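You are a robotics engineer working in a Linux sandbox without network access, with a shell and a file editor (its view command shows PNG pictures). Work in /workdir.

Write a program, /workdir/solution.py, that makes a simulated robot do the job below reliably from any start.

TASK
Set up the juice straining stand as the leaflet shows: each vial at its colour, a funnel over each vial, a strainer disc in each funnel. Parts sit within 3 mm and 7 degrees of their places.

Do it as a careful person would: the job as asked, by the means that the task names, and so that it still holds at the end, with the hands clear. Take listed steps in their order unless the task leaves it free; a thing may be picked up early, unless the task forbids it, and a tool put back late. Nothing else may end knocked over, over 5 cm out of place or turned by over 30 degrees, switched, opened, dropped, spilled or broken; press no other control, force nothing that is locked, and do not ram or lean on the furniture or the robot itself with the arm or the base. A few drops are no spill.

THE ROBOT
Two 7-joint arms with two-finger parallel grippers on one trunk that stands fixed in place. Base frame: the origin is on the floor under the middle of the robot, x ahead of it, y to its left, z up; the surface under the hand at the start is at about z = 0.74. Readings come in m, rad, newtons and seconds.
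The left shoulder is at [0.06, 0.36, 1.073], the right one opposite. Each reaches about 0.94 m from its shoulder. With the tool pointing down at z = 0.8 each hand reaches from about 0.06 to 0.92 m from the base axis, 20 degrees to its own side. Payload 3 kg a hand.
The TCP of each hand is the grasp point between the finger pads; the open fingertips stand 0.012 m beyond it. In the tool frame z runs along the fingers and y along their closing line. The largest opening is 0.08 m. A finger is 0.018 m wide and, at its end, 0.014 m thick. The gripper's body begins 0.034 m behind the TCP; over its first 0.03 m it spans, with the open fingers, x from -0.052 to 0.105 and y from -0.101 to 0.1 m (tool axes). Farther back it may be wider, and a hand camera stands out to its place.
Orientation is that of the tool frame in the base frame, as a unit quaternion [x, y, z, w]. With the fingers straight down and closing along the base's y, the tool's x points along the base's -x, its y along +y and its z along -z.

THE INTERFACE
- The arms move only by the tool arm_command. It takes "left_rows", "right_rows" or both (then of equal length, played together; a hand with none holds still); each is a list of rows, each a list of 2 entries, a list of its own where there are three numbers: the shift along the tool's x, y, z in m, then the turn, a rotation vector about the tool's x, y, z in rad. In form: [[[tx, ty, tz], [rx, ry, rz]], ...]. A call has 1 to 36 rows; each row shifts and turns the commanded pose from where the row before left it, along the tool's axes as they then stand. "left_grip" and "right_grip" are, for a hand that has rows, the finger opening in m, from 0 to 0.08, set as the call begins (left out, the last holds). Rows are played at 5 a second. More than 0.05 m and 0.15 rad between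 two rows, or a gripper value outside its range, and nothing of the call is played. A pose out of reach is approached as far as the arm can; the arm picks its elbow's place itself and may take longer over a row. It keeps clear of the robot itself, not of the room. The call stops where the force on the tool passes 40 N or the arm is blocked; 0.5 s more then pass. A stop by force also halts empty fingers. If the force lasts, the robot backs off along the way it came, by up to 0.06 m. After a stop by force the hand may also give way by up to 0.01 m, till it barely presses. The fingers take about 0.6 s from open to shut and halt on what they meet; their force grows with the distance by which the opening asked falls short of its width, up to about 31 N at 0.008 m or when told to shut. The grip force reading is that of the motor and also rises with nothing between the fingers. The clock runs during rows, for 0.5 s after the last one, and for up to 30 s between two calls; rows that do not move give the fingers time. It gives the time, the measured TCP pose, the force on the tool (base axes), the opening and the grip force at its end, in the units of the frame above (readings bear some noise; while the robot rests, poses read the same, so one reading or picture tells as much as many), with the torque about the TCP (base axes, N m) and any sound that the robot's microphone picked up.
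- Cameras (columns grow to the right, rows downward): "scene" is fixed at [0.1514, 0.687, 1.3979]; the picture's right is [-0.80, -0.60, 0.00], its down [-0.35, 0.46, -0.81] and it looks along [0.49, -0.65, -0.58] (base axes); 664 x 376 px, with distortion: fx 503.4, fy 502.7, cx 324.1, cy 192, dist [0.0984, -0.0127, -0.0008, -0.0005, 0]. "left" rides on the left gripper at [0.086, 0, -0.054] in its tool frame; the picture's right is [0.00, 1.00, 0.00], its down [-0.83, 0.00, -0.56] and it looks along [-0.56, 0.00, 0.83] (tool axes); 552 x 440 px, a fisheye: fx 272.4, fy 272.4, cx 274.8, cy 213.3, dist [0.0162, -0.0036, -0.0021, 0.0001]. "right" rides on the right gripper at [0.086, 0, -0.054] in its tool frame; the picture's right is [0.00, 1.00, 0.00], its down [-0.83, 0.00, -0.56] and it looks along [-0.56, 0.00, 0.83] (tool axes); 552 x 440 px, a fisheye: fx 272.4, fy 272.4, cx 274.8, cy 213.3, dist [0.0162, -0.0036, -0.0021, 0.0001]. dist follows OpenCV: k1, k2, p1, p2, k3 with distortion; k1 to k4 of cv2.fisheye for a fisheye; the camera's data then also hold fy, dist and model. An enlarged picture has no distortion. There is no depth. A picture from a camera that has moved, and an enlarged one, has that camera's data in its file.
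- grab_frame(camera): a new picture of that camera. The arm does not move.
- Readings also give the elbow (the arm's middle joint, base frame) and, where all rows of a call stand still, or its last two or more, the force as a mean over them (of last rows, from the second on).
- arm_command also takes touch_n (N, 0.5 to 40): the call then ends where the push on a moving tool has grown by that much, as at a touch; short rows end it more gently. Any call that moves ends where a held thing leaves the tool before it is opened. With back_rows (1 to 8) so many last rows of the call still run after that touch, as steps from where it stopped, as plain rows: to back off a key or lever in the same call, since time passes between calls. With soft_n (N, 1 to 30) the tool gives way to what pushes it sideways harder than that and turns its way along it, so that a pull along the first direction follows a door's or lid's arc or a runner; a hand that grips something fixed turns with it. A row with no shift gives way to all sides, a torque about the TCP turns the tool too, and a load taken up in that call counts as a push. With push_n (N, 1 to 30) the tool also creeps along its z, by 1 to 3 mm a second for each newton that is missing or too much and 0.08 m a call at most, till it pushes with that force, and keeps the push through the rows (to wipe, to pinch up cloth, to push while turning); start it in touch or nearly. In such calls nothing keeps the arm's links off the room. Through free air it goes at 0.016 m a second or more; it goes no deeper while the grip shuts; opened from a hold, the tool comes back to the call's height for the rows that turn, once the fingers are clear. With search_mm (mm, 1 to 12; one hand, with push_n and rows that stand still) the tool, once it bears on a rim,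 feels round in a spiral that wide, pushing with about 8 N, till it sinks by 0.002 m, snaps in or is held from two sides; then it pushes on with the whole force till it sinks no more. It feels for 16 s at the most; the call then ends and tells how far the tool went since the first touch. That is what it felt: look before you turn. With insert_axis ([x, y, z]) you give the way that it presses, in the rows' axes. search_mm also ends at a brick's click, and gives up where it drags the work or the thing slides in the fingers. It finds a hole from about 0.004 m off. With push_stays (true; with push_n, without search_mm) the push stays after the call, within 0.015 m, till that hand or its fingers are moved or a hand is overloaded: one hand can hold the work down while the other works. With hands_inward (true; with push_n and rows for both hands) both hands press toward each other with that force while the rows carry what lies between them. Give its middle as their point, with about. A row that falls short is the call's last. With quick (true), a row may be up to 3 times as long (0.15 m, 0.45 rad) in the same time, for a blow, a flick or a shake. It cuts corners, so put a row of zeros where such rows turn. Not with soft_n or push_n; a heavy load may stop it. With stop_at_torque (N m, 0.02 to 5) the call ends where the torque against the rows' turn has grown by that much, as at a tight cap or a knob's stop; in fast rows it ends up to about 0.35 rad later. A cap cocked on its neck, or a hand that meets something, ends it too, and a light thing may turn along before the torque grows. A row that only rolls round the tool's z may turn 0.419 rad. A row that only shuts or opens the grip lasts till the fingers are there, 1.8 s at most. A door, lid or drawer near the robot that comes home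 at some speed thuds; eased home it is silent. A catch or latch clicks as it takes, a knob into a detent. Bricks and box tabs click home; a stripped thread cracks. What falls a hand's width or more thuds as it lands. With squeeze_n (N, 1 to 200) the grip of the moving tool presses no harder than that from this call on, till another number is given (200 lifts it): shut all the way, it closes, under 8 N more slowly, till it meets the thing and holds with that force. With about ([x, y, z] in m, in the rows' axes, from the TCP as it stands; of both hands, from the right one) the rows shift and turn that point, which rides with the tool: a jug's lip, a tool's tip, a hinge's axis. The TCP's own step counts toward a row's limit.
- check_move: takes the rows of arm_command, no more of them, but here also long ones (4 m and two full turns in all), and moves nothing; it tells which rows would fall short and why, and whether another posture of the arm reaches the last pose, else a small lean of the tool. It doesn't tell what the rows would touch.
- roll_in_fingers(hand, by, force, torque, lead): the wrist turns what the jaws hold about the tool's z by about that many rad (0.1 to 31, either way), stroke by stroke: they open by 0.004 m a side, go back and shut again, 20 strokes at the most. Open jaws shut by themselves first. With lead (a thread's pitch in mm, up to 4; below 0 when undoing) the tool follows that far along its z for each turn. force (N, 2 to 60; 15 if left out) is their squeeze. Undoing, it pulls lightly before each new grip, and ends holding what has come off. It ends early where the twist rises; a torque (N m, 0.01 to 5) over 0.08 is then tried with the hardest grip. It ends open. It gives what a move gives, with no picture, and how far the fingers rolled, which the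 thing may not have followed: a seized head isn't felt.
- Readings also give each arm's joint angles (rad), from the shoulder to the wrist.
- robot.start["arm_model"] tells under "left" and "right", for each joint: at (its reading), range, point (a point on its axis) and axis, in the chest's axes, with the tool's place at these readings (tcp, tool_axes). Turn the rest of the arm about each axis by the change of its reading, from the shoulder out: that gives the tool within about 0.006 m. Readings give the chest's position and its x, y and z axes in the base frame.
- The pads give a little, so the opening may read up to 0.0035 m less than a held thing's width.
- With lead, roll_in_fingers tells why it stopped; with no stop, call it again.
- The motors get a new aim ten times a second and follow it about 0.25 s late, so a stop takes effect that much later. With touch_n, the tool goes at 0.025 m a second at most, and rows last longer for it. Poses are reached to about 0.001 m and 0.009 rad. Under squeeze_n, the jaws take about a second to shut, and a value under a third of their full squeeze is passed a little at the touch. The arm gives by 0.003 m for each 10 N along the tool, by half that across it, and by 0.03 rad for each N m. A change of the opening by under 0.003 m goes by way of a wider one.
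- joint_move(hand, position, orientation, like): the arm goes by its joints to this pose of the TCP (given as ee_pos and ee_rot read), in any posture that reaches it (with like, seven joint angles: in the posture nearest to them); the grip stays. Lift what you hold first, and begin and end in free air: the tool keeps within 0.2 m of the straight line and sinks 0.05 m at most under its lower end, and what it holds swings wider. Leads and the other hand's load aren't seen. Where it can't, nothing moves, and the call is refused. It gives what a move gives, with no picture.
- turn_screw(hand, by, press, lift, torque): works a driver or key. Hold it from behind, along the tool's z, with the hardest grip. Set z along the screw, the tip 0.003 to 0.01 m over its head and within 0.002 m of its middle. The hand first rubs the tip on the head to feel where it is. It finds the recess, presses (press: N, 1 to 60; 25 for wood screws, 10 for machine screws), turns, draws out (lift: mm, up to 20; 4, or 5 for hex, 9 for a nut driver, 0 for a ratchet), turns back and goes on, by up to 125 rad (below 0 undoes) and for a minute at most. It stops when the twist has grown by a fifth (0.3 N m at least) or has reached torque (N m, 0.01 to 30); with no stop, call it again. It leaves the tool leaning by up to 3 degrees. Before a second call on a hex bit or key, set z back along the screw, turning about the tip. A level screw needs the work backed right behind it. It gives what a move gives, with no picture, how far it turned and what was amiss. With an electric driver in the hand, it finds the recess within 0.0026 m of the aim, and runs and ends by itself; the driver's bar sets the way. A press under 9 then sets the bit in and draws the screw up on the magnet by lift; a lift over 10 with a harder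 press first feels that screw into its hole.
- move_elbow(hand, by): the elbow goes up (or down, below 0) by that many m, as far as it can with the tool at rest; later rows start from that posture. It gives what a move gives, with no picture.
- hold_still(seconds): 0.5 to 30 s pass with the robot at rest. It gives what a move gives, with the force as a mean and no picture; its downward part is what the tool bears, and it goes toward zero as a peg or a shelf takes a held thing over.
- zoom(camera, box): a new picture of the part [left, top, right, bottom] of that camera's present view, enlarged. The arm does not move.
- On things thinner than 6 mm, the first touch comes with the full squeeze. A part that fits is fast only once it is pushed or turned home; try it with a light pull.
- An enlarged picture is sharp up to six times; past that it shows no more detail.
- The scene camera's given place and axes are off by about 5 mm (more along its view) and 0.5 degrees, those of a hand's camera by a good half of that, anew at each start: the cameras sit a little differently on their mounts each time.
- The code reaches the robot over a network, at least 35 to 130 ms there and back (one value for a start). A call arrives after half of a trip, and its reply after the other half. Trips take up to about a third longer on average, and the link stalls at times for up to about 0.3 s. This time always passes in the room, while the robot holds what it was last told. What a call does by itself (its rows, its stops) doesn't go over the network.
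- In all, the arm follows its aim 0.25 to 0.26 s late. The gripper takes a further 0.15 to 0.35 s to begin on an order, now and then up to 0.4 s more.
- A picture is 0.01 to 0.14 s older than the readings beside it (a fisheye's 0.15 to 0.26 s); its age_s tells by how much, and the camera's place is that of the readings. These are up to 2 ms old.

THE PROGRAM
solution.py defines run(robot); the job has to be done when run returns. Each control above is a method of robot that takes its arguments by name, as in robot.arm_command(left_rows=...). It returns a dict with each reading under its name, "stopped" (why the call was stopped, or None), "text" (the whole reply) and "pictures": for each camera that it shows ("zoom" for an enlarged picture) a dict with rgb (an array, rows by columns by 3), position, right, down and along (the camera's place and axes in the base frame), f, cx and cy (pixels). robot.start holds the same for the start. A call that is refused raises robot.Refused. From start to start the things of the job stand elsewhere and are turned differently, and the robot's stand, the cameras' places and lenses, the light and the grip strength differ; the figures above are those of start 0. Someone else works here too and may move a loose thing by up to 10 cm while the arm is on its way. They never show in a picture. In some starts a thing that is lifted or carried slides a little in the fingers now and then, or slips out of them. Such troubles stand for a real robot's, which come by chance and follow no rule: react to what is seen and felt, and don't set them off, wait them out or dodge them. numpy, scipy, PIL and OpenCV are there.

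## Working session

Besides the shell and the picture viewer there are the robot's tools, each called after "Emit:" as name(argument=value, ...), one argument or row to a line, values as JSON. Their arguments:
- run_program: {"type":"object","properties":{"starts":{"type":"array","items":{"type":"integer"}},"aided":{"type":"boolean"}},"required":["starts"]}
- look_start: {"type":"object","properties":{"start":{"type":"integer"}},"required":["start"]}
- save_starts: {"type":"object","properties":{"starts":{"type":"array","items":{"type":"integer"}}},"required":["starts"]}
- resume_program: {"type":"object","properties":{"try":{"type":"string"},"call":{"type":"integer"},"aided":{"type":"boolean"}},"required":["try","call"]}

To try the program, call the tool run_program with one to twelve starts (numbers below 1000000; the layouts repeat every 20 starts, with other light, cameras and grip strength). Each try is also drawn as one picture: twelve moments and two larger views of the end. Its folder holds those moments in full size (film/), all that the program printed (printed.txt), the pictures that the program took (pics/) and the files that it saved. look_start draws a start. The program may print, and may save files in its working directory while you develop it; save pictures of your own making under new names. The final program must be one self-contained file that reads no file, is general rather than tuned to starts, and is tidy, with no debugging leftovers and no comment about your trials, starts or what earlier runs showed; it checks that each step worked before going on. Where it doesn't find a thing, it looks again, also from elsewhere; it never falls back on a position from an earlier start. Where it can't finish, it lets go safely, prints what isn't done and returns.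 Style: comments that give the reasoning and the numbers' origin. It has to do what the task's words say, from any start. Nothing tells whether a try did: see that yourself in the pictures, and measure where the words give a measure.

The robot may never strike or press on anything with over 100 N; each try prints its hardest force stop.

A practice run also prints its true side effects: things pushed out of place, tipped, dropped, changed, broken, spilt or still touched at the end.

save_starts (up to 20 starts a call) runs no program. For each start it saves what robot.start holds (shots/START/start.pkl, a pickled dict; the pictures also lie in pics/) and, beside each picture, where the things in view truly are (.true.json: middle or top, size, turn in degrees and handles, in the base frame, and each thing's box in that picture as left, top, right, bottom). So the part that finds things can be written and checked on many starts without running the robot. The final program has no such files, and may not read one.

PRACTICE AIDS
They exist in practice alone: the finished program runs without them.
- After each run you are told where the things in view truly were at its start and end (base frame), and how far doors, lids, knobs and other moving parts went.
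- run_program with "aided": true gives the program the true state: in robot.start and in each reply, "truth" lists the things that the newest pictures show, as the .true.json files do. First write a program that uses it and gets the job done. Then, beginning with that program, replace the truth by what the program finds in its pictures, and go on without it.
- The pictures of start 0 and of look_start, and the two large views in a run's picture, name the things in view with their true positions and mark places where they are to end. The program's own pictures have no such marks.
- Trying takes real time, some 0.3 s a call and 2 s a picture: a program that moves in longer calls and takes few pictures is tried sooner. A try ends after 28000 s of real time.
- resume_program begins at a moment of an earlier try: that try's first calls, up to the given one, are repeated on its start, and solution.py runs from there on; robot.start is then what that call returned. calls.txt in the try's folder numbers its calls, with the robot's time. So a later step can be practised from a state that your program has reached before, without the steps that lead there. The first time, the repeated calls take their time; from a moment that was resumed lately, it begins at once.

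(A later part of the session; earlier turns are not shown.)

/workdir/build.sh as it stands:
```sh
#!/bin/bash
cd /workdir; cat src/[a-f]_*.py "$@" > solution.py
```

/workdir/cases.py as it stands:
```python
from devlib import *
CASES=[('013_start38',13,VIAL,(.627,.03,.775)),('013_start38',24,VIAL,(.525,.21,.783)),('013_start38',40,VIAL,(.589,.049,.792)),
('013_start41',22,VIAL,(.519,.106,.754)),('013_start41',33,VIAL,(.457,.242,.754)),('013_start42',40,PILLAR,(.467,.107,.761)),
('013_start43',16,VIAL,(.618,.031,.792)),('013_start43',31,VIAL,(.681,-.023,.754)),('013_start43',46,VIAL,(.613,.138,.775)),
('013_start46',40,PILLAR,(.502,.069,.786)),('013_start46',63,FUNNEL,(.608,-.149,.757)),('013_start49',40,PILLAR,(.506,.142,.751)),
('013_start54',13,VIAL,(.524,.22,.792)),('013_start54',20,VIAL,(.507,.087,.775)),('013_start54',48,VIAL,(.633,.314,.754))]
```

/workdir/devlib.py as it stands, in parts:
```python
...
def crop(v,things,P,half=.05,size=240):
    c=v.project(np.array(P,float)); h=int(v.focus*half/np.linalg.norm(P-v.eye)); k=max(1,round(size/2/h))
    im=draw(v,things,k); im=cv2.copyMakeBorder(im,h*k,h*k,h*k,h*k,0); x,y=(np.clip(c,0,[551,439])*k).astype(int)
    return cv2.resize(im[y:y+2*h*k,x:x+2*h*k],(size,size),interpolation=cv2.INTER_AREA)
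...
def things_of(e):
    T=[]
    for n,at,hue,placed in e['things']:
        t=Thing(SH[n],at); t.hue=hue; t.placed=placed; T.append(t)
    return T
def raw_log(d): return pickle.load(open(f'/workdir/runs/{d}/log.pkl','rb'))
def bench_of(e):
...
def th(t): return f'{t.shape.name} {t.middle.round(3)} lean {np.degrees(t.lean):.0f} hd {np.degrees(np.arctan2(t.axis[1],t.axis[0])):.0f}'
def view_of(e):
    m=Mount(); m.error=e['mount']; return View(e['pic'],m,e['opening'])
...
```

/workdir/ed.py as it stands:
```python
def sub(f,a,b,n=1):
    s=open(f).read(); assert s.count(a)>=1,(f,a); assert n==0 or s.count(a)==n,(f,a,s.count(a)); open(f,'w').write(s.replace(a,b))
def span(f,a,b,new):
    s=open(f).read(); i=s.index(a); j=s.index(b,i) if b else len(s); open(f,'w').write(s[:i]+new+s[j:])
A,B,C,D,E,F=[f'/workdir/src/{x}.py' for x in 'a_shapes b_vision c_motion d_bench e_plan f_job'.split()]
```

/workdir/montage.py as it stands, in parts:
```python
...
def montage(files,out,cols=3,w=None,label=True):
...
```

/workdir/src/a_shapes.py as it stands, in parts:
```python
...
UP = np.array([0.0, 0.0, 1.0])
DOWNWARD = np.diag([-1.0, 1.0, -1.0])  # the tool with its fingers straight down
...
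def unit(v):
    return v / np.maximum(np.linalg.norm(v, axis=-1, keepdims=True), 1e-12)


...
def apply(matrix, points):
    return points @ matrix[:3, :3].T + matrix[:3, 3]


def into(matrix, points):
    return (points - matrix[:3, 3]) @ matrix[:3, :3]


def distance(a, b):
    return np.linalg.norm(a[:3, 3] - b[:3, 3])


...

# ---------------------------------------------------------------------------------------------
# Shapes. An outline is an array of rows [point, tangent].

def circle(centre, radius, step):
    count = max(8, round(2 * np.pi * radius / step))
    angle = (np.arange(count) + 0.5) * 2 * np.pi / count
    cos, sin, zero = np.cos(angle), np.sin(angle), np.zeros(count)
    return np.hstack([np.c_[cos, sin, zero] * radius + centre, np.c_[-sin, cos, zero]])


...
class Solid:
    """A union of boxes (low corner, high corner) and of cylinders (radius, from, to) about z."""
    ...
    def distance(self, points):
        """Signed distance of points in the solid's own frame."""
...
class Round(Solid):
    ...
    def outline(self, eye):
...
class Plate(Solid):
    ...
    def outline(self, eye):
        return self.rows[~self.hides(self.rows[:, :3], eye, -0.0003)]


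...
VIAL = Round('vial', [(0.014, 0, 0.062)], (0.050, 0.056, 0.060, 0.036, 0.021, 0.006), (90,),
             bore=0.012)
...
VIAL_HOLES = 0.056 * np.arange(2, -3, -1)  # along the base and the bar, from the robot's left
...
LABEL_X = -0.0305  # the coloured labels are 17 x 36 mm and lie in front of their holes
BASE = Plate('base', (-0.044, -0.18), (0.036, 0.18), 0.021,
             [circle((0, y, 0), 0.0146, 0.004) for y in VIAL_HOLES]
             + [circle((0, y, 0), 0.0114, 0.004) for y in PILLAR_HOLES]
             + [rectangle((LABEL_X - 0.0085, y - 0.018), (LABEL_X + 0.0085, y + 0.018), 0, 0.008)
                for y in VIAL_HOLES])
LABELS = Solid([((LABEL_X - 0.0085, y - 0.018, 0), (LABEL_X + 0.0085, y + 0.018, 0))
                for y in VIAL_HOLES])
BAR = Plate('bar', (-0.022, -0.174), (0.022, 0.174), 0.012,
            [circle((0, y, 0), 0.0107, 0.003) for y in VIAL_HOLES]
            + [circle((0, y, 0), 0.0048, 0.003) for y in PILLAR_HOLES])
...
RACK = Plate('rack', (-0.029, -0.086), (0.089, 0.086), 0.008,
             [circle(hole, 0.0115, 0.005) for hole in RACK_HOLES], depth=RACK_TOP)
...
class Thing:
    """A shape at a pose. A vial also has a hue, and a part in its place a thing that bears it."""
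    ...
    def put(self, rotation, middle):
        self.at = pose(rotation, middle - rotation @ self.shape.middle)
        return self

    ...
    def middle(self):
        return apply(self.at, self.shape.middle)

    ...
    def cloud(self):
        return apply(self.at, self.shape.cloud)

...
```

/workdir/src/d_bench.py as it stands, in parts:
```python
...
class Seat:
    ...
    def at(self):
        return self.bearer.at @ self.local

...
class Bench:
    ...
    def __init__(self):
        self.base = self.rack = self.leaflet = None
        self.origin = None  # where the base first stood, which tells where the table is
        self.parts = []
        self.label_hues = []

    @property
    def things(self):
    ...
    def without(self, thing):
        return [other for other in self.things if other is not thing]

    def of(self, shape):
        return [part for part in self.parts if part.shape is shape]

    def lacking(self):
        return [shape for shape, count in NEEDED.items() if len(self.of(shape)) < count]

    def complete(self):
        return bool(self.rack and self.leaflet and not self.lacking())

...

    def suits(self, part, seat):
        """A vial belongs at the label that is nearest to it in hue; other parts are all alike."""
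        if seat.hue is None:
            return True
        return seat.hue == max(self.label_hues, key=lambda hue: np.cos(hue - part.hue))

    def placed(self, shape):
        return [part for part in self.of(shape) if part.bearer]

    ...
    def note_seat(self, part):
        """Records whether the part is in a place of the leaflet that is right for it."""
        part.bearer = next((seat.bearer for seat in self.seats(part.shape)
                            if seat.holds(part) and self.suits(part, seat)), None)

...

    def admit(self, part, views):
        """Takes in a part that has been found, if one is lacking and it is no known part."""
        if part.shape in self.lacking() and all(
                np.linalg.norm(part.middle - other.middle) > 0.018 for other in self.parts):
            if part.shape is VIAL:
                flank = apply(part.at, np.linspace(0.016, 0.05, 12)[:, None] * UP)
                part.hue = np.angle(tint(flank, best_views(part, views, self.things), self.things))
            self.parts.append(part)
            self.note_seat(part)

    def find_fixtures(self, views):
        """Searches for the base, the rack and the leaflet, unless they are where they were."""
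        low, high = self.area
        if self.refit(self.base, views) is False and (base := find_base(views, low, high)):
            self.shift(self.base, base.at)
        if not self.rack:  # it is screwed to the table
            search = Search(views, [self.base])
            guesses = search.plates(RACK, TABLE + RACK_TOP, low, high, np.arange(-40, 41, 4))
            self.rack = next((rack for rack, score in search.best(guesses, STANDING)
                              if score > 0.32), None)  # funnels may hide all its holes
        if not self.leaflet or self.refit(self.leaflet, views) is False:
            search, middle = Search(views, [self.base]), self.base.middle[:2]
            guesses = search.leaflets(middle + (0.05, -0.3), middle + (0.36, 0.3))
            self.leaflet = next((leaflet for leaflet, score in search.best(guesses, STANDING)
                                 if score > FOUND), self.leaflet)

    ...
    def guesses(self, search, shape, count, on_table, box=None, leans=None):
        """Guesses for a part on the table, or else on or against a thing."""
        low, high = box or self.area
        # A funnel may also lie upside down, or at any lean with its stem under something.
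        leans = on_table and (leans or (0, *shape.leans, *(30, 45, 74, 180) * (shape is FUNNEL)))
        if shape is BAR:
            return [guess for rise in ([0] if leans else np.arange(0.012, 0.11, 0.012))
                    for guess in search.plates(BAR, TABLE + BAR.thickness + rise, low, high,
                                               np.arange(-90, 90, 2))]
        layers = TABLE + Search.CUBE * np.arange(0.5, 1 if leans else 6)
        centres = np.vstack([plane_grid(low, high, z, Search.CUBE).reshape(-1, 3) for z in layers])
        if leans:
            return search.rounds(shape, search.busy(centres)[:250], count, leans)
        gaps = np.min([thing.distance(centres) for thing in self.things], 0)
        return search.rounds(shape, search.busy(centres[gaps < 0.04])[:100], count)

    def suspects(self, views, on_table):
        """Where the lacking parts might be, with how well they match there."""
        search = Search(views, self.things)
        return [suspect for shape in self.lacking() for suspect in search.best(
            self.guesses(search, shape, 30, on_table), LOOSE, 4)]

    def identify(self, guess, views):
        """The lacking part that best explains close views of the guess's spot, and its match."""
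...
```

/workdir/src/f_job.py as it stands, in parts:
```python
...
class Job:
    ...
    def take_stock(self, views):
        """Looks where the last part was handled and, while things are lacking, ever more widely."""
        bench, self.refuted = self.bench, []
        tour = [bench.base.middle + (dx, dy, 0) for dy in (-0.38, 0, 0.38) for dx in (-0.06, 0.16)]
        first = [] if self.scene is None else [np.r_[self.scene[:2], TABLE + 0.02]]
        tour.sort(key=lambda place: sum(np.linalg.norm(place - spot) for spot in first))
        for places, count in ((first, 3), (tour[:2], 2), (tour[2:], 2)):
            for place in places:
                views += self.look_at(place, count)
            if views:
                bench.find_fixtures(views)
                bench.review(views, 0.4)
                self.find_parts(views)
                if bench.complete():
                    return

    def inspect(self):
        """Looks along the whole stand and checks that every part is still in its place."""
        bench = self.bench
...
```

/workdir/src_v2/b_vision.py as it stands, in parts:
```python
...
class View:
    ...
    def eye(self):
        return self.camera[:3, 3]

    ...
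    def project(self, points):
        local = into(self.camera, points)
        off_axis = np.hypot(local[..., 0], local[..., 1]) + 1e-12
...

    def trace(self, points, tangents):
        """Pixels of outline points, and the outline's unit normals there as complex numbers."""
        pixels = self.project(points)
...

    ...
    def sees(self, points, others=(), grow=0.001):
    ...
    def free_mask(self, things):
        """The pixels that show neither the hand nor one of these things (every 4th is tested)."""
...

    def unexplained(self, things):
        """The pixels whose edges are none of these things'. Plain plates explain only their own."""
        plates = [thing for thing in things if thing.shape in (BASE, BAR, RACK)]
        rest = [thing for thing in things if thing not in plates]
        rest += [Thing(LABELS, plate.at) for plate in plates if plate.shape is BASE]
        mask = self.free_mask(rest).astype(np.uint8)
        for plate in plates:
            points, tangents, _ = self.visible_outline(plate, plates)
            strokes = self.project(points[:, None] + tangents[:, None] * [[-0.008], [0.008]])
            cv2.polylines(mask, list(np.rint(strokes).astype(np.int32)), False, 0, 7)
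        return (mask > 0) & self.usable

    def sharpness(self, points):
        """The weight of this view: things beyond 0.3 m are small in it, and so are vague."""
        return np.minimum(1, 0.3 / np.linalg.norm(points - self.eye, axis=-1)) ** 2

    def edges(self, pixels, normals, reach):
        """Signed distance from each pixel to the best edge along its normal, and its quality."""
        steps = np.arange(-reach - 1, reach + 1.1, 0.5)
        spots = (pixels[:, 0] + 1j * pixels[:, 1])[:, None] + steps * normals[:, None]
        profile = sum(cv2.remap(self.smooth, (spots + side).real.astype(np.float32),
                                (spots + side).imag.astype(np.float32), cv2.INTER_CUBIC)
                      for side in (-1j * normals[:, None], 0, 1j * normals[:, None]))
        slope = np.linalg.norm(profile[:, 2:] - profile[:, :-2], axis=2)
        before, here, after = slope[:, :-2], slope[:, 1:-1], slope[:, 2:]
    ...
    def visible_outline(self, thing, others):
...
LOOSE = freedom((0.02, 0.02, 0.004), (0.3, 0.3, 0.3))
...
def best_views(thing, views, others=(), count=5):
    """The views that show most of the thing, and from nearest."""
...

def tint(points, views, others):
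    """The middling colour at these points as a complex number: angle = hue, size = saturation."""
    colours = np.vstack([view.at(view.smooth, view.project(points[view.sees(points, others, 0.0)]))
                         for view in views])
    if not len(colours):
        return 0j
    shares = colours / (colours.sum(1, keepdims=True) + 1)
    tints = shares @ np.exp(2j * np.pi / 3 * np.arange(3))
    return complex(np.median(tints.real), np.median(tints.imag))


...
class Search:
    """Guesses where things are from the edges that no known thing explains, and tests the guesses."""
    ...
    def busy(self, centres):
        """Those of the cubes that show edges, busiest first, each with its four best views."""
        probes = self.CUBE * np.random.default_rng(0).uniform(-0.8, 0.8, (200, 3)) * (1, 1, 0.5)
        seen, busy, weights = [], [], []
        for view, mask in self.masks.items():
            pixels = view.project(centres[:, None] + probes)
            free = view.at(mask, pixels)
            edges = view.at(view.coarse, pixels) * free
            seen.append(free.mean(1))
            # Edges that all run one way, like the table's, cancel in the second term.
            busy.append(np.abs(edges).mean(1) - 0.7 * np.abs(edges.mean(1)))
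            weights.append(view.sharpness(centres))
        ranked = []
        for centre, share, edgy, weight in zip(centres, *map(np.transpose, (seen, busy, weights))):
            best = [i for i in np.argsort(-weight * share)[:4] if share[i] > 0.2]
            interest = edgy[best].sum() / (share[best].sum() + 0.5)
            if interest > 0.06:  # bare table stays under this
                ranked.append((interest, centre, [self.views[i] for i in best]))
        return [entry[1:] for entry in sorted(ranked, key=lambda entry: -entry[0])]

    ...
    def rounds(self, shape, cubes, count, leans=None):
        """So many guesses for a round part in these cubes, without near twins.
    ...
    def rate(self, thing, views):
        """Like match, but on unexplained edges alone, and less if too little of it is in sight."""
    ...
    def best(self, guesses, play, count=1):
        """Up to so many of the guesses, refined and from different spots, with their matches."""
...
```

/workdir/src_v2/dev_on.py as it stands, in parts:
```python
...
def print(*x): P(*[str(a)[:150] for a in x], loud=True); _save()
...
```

View /workdir/view/a.png

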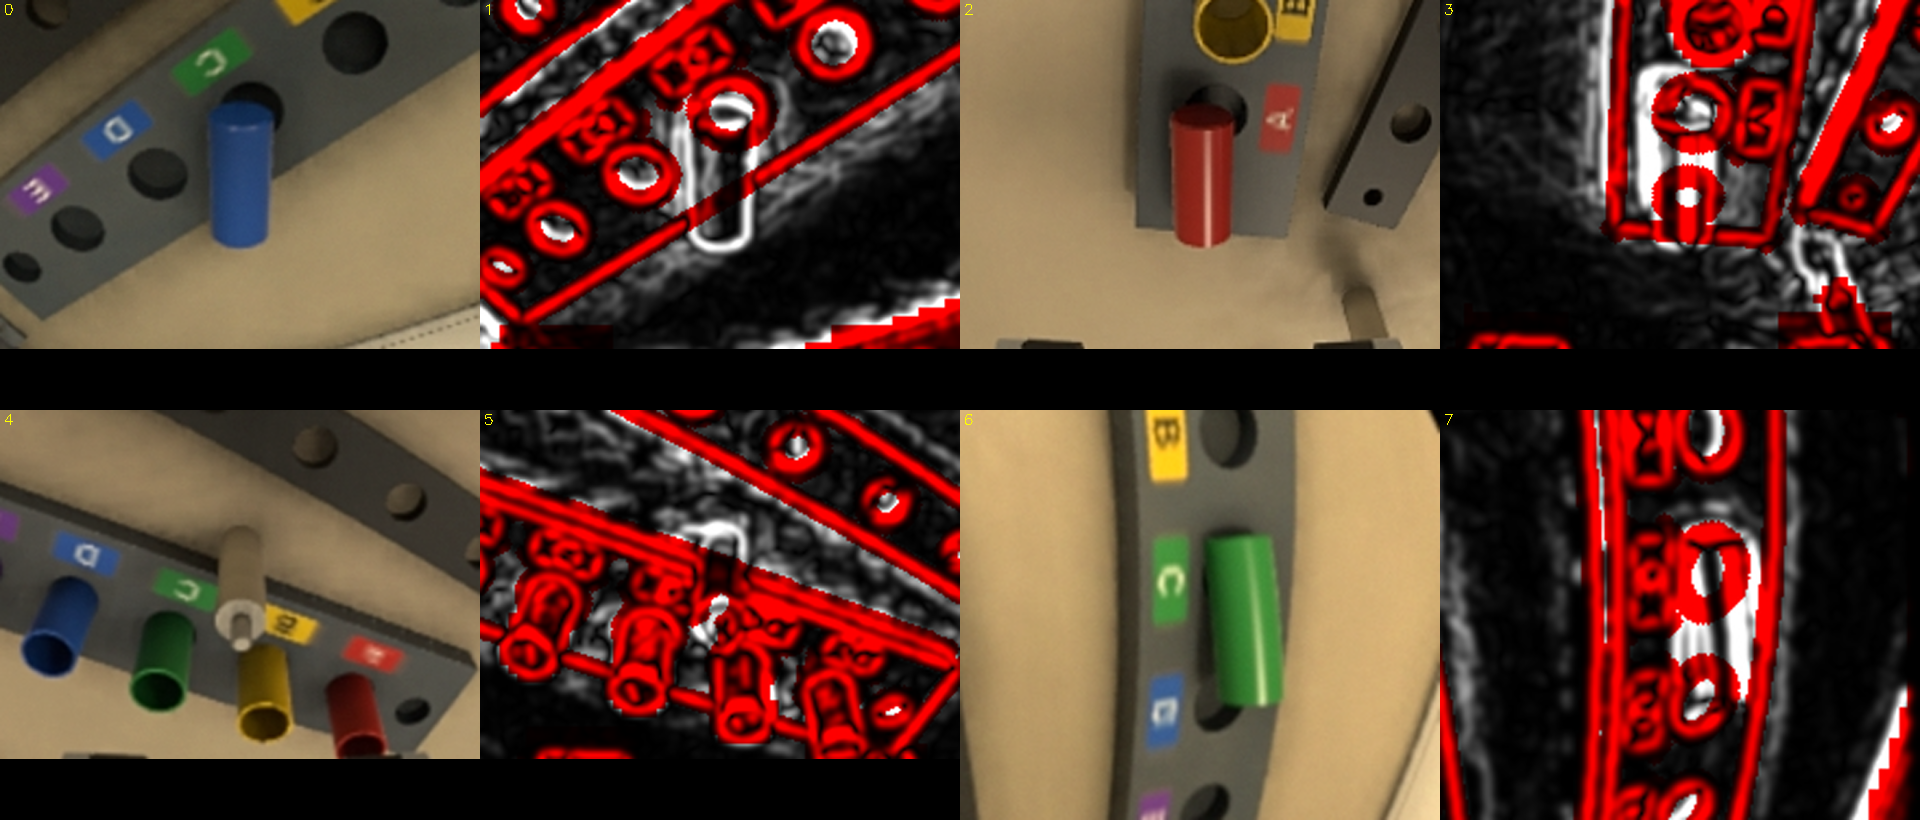

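```bash
cd /workdir && python - <<'X'
from ed import *
span(A,'LABELS = Solid(','BAR = Plate','''LETTERS = Solid([((LABEL_X - 0.005, y - 0.004, 0), (LABEL_X + 0.005, y + 0.004, 0))
                 for y in VIAL_HOLES])
''')
span(B,'    def unexplained(','    def sharpness','''    def unexplained(self, things):
        """The pixels whose edges are none of these things'.

        A part may lie on a plate, so a plate explains only the edges that run along its own.
        """
        plates = [thing for thing in things if thing.shape in (BASE, BAR, RACK)]
        rest = [thing for thing in things if thing not in plates]
        rest += [Thing(LETTERS, plate.at) for plate in plates if plate.shape is BASE]
        mask = self.free_mask(rest) & self.usable
        if plates:
            outlines = [self.visible_outline(plate, plates)[:2] for plate in plates]
            points, tangents = map(np.vstack, zip(*outlines))
            strokes = self.project(points[:, None] + tangents[:, None] * [[-0.008], [0.008]])
            normals = self.trace(points, tangents)[1]
            sector = np.rint(np.angle(self.coarse) * 6 / np.pi) % 12  # of 15 degrees in direction
            sector[np.abs(self.coarse) < 0.15] = -1
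            for i in range(12):
                along = (normals ** 2 * np.exp(-1j * i * np.pi / 6)).real > 0.7  # within 23 degrees
                near = cv2.polylines(np.zeros(mask.shape, np.uint8),
                                     list(np.rint(strokes[along]).astype(np.int32)), False, 1, 7)
                mask &= (near == 0) | (sector != i)
        return mask

''')
span(B,'def tint(','''# ---------------------------------------------------------------------------------------------
# Searching''','''def colours(points, view, others):
    return view.at(view.smooth, view.project(points[view.sees(points, others, 0.0)]))


def tint(points, views, others):
    """The middling colour at these points as a complex number: angle = hue, size = saturation."""
    seen = np.vstack([np.zeros((0, 3))] + [colours(points, view, others) for view in views])
    if not len(seen):
        return 0j
    shares = seen / (seen.sum(1, keepdims=True) + 1)
    tints = shares @ np.exp(2j * np.pi / 3 * np.arange(3))
    return complex(np.median(tints.real), np.median(tints.imag))


def tint_of(vial, views, others):
    flank = apply(vial.at, np.linspace(0.016, 0.05, 12)[:, None] * UP)
    return tint(flank, best_views(vial, views, others), others)


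def tell_ends(vial, views, others):
    """Both ends of a vial have the same outline. Turns it round if its foot looks the more open.

    An open end is about 0.3 times as bright as the flank; a closed one 0.55 times if it faces
    sideways, and brighter than the flank if it faces up.
    """
    body = vial.cloud[np.abs(VIAL.cloud[:, 2] - VIAL.middle[2]) < 0.02]
    outward = np.cross(vial.axis, np.cross(body - vial.middle, vial.axis))
    brightness = []
    for height, normal in ((VIAL.height, vial.axis), (0, -vial.axis)):
        face = apply(vial.at, np.vstack([circle(height * UP, r, 0.002)[:, :3] for r in (0.004, 0.008)]))
        ratios, doubtful = [], 0.39 + 0.4 * max(normal[2], 0)
        for view in best_views(vial, views, others):
            end = colours(face, view, others)
            flank = colours(body[outward @ (view.eye - vial.middle) > 0], view, others)
            if unit(view.eye - face[0]) @ normal > 0.3 and len(end) > 20 and len(flank) > 20:
                ratios.append(np.median(end.max(1)) / np.median(flank.max(1)) / doubtful)
        brightness.append(np.median(ratios) if ratios else 1.0)
    if brightness[0] > brightness[1]:
        vial.put(vial.at[:3, :3] @ DOWNWARD, vial.middle)
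    return brightness


''')
sub(B,'''            interest = edgy[best].sum() / (share[best].sum() + 0.5)
            if interest > 0.06:  # bare table stays under this
''','''            # What is really in the cube shows in every view; edges before or behind it do not.
            interest = (edgy[best].sum() / (share[best].sum() + 0.5)
                        + min(edgy[best] / share[best], default=0)) / 2
            if interest > 0.05:  # bare table stays under this
''')
span(D,'    def admit(self','    def find_fixtures','''    def plausible(self, part, views):
        """Rules out a guess that is clutter seen from the first, or a vial of no lacking colour."""
        if self.at_first and self.at_first.rate(
                part, best_views(part, self.at_first.views, self.at_first.known)) > 0.3:
            return False
        if part.shape is not VIAL:
            return True
        colour = tint_of(part, views, self.things)
        hues = [hue for hue in self.label_hues
                if all(self.label_for(vial.hue) != hue for vial in self.of(VIAL))]
        # The palest vial has a saturation of 0.17, and each is within 15 degrees of its label.
        return (abs(colour) > 0.1 and self.label_for(np.angle(colour)) in hues
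                and np.cos(self.label_for(np.angle(colour)) - np.angle(colour)) > 0.8)

    def admit(self, part, views):
        """Takes in a part that has been found, if one is lacking and it is no known part."""
        if part.shape in self.lacking() and self.plausible(part, views) and all(
                np.linalg.norm(part.middle - other.middle) > 0.018 for other in self.parts):
            if part.shape is VIAL:
                part.hue = np.angle(tint_of(part, views, self.things))
                tell_ends(part, views, self.things)
            self.parts.append(part)
            self.note_seat(part)

''')
span(D,'    def suits(self','    def placed','''    def label_for(self, hue):
        return max(self.label_hues, key=lambda label: np.cos(label - hue))

    def suits(self, part, seat):
        """A vial belongs at the label that is nearest to it in hue; other parts are all alike."""
        return seat.hue is None or seat.hue == self.label_for(part.hue)

''')
sub(D,'''        self.label_hues = []
''','''        self.label_hues = []
        self.at_first = None  # a Search of the first views, in which all parts are accounted for
''')
sub(D,'''        if leans:
            return search.rounds(shape, search.busy(centres)[:250], count, leans)
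        gaps = np.min([thing.distance(centres) for thing in self.things], 0)
        return search.rounds(shape, search.busy(centres[gaps < 0.04])[:100], count)
''','''        if self.leaflet:
            _, along, out = into(self.leaflet.at, centres).T
            centres = centres[(out > 0) | (np.abs(along) > 0.2)]  # nothing gets behind it
        if leans:
            return search.rounds(shape, search.busy(centres)[:250], count, leans)
        gaps = np.min([thing.distance(centres) for thing in self.without(self.leaflet)], 0)
        return search.rounds(shape, search.busy(centres[gaps < 0.04])[:100], count)
''')
sub(D,'''        return [suspect for shape in self.lacking() for suspect in search.best(
            self.guesses(search, shape, 30, on_table), LOOSE, 4)]
''','''        guesses = ([guess for guess in self.guesses(search, shape, 30, on_table)
                    if self.plausible(guess, views)] for shape in self.lacking())
        return [suspect for some in guesses for suspect in search.best(some, LOOSE, 4)]
''')
sub(F,'''                if bench.complete():
                    return
''','''                if bench.complete():
                    if self.scene is None:
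                        bench.at_first = Search(views, [copy(thing) for thing in bench.things])
                    return
''')
X
./build.sh; cat > t30.py <<'E'
from cases import *
first={}
for k in map(int,sys.argv[1:]):
    d,i,sh,P=CASES[k]; P=np.array(P); L=raw_log(d); V=[view_of(e) for e in L[i:i+3]]; B=bench_of(L[i]); t0=time.time()
    for p in [p for p in B.parts if np.linalg.norm(p.middle-P)<.02 or p.middle[0]>.83 and p.middle[1]>.45]: B.parts.remove(p)
    e=next(e for e in L if len(e['things'])==21); B.at_first=Search([view_of(x) for x in L[:12]],things_of(e))
    o=f'{k} {sh.name} lack {[x.name for x in B.lacking()]}'; best=None
    for on in (True,False):
        S=sorted(B.suspects(V,on),key=lambda p:-p[1]); o+=f' |{"T" if on else "A"} '+' '.join(f'{s:.2f}@{np.linalg.norm(g.middle-P)*1e3:.0f}' for g,s in S)
        for g,s in S:
            if np.linalg.norm(g.middle-P)<.03 and (best is None or s>best[1]): best=g,s
    t1=time.time(); W=[view_of(e) for e in L[i+3:i+6]]; W=[v for v in W if np.linalg.norm(v.eye-P)<.33]; W=W if len(W)==3 else V
    g,s=B.identify(best[0] if best else Thing(sh).put(np.eye(3),P+.01),W)
    o+=f' || id{"*" if W is V else ""} {s:.2f}@{np.linalg.norm(g.middle-P)*1e3:.0f} {th(g).split("]")[1]} ok {B.plausible(g,W)}'
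    if g.shape is VIAL: o+=f' ends {np.round(tell_ends(g,W,B.things),2)}'
    print(o,f't {t1-t0:.0f}+{time.time()-t1:.0f}',flush=True)
E
export OMP_NUM_THREADS=1 OPENBLAS_NUM_THREADS=1; (timeout 570 python t30.py 0 1 2 3 4 5 6 7 > /tmp/o1.txt 2>&1 & timeout 570 python t30.py 8 9 10 11 12 13 14 > /tmp/o2.txt 2>&1; wait); cat /tmp/o1.txt /tmp/o2.txt | cut -c1-300
```

```text
0 vial lack ['vial'] |T  |A 0.82@0 || id 0.82@0  lean 91 hd -37 ok True ends [0.55 1.88] t 21+8
1 vial lack ['vial'] |T 0.73@1 |A 0.74@1 || id 0.74@0  lean 179 hd 156 ok True ends [1.   0.42] t 25+8
2 vial lack ['vial'] |T  |A 0.44@1 || id* 0.44@1  lean 1 hd 168 ok True ends [0.42 1.  ] t 21+9
3 vial lack ['vial'] |T 0.81@1 |A  || id 0.82@1  lean 89 hd -81 ok True ends [0.48 1.66] t 15+4
4 vial lack ['vial'] |T 0.77@0 |A  || id 0.81@1  lean 89 hd -49 ok True ends [0.59 1.77] t 18+4
5 pillar lack ['pillar'] |T 0.68@1 0.46@295 0.41@300 0.41@291 |A 0.68@0 0.40@263 0.35@50 || id 0.67@16  lean 104 hd 1 ok True t 40+11
6 vial lack ['vial'] |T 0.44@23 |A 0.77@1 || id 0.80@1  lean 180 hd 62 ok True ends [1.   0.39] t 22+7
7 vial lack ['vial'] |T 0.80@1 |A 0.80@1 || id 0.79@1  lean 90 hd 21 ok True ends [0.61 1.04] t 29+8
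8 vial lack ['vial'] |T  |A 0.76@1 || id 0.77@0  lean 89 hd -84 ok True ends [0.97 1.3 ] t 21+8
9 pillar lack ['pillar'] |T 0.69@0 0.38@267 0.38@265 0.32@272 |A 0.69@0 0.45@306 0.40@247 0.35@259 || id 0.73@0  lean 0 hd -60 ok True t 53+11
10 funnel lack ['funnel'] |T 0.64@1 0.34@150 0.31@299 0.25@43 |A 0.64@1 0.51@27 0.29@55 0.25@155 || id 0.67@1  lean 60 hd -106 ok True t 43+9
11 pillar lack ['pillar'] |T 0.49@345 0.48@1 0.42@313 0.40@318 |A 0.57@297 0.53@334 0.48@300 0.48@16 || id 0.51@0  lean 90 hd -76 ok True t 37+11
12 vial lack ['vial'] |T 0.63@1 0.62@1 |A 0.63@1 0.37@24 || id 0.68@2  lean 179 hd 158 ok True ends [1.   0.27] t 19+8
13 vial lack ['vial'] |T  |A 0.67@1 || id* 0.67@1  lean 106 hd 90 ok True ends [1.   0.26] t 20+9
14 vial lack ['vial'] |T 0.74@1 |A  || id 0.80@1  lean 89 hd -159 ok True ends [0.87 1.28] t 16+7
```

```bash
cd /workdir && export OMP_NUM_THREADS=1 OPENBLAS_NUM_THREADS=1; cat > t31.py <<'E'
from cases import *
ims=[]
for k in (5,11):
    d,i,sh,P=CASES[k]; P=np.array(P); L=raw_log(d); V=[view_of(e) for e in L[i:i+3]]; W=[view_of(e) for e in L[i+3:i+6]]; B=bench_of(L[i])
    e=next(e for e in L if len(e['things'])==21); B.at_first=Search([view_of(x) for x in L[:12]],things_of(e))
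    S=sorted(B.suspects(V,k==5),key=lambda p:-p[1])
    for g,s in S: print(k,th(g),round(s,2),into(B.base.at,g.middle),'first',B.at_first.rate(g,best_views(g,B.at_first.views,B.at_first.known)))
    if k==5:
        g,s=B.identify(S[0][0],W); print(th(g),s)
        ims+=[crop(v,[g],g.middle,.07,300) for v in W]+[crop(v,[S[0][0]],g.middle,.07,300) for v in W]
    else: ims+=[crop(v,[g],g.middle,.07,300) for g,_ in S[:3] for v in best_views(g,V)[:2]]
montage(ims,'view/a.png',6,300)
E
python t31.py
```

```text
5 pillar [0.467 0.107 0.761] lean 76 hd -179 0.68 [-0.092  0.008  0.   ] first 0.03002865042953595
5 pillar [0.762 0.092 0.75 ] lean 91 hd 93 0.46 [ 0.203 -0.006 -0.011] first 0.27320598043626065
5 pillar [0.763 0.055 0.75 ] lean 91 hd -87 0.41 [ 0.204 -0.044 -0.011] first 0.1724863047788626
5 pillar [0.758 0.12  0.752] lean 90 hd 94 0.41 [ 0.199  0.022 -0.009] first 0.27708475275423133
pillar [0.467 0.107 0.761] lean 77 hd -179 0.6562929576698144
11 pillar [ 0.625 -0.13   0.768] lean 122 hd -69 0.57 [ 0.016 -0.179  0.007] first 0.05162699025635646
11 pillar [ 0.638 -0.164  0.77 ] lean 127 hd -85 0.53 [ 0.03  -0.214  0.009] first 0.06680259853898025
11 pillar [ 0.603 -0.138  0.794] lean 121 hd -103 0.48 [-0.005 -0.188  0.033] first 0.06894435396080861
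11 pillar [0.502 0.157 0.752] lean 91 hd 104 0.48 [-0.106  0.107 -0.009] first 0.07298566660111484
```

View /workdir/view/a.png

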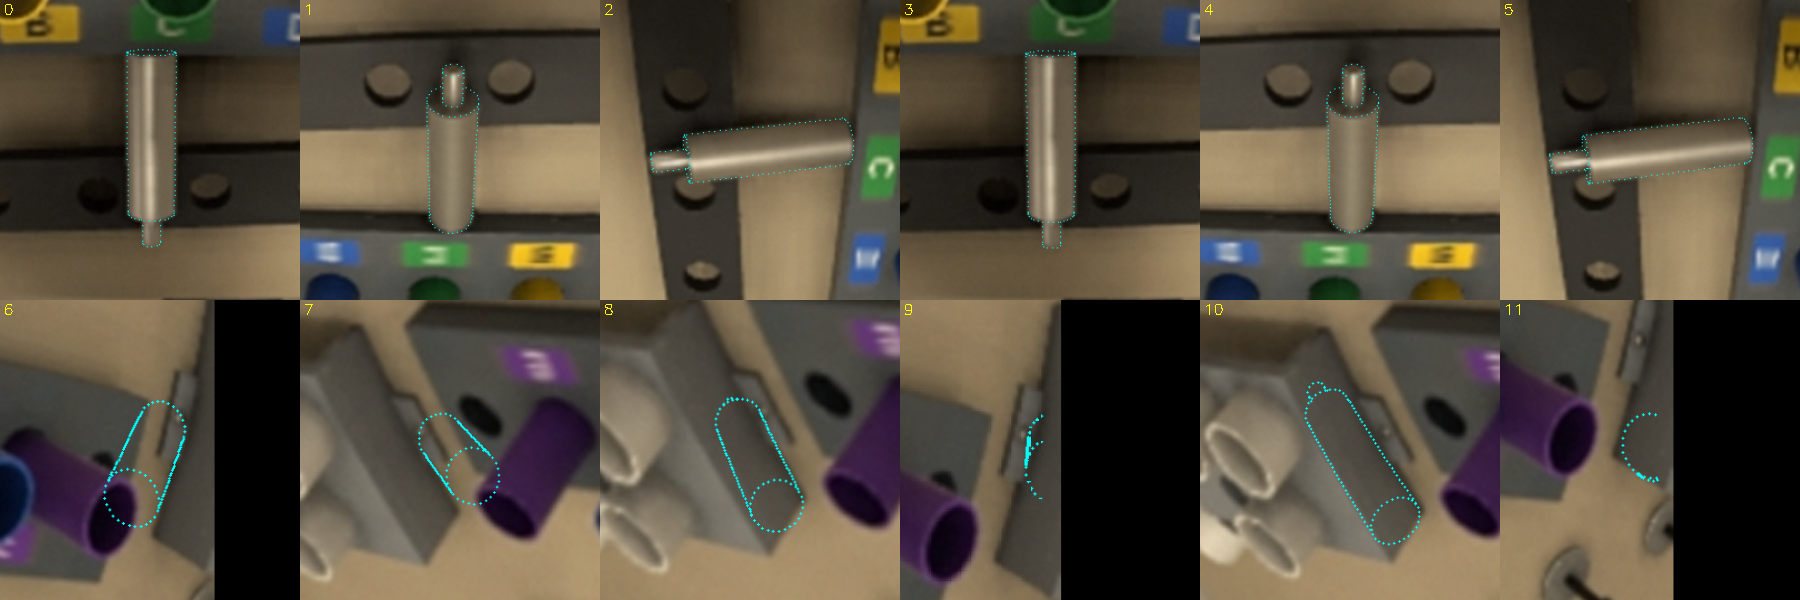

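```bash
cd /workdir; ls; wc -l src/*.py solution.py; cat build.sh; cat ed.py
```

```text
benches
build.sh
cases.py
devlib.py
ed.py
g1.py
g2.py
g3.py
geo.py
mc.py
montage.py
pics
runs
shots
solution.py
src
src_v1
src_v2
start0
t1.py
t10.py
t11.py
t12.py
t13.py
t14.py
t15.py
t16.py
t17.py
t18.py
t19.py
t2.py
t20.py
t21.py
t22.py
t23.py
t24.py
t24b.py
t25.py
t26.py
t27.py
t28.py
t29.py
t3.py
t30.py
t31.py
t4.py
t5.py
t6.py
t7.py
t8.py
t9.py
truth.py
view
x5.pkl
   341 src/a_shapes.py
   463 src/b_vision.py
   165 src/c_motion.py
   317 src/d_bench.py
    14 src/dev_drop.py
     1 src/dev_off.py
    87 src/dev_on.py
    27 src/dev_survey.py
   358 src/e_plan.py
    54 src/explib.py
   463 src/f_job.py
  2107 solution.py
  4397 total
#!/bin/bash
cd /workdir; cat src/[a-f]_*.py "$@" > solution.py
def sub(f,a,b,n=1):
    s=open(f).read(); assert s.count(a)>=1,(f,a); assert n==0 or s.count(a)==n,(f,a,s.count(a)); open(f,'w').write(s.replace(a,b))
def span(f,a,b,new):
    s=open(f).read(); i=s.index(a); j=s.index(b,i) if b else len(s); open(f,'w').write(s[:i]+new+s[j:])
A,B,C,D,E,F=[f'/workdir/src/{x}.py' for x in 'a_shapes b_vision c_motion d_bench e_plan f_job'.split()]
```

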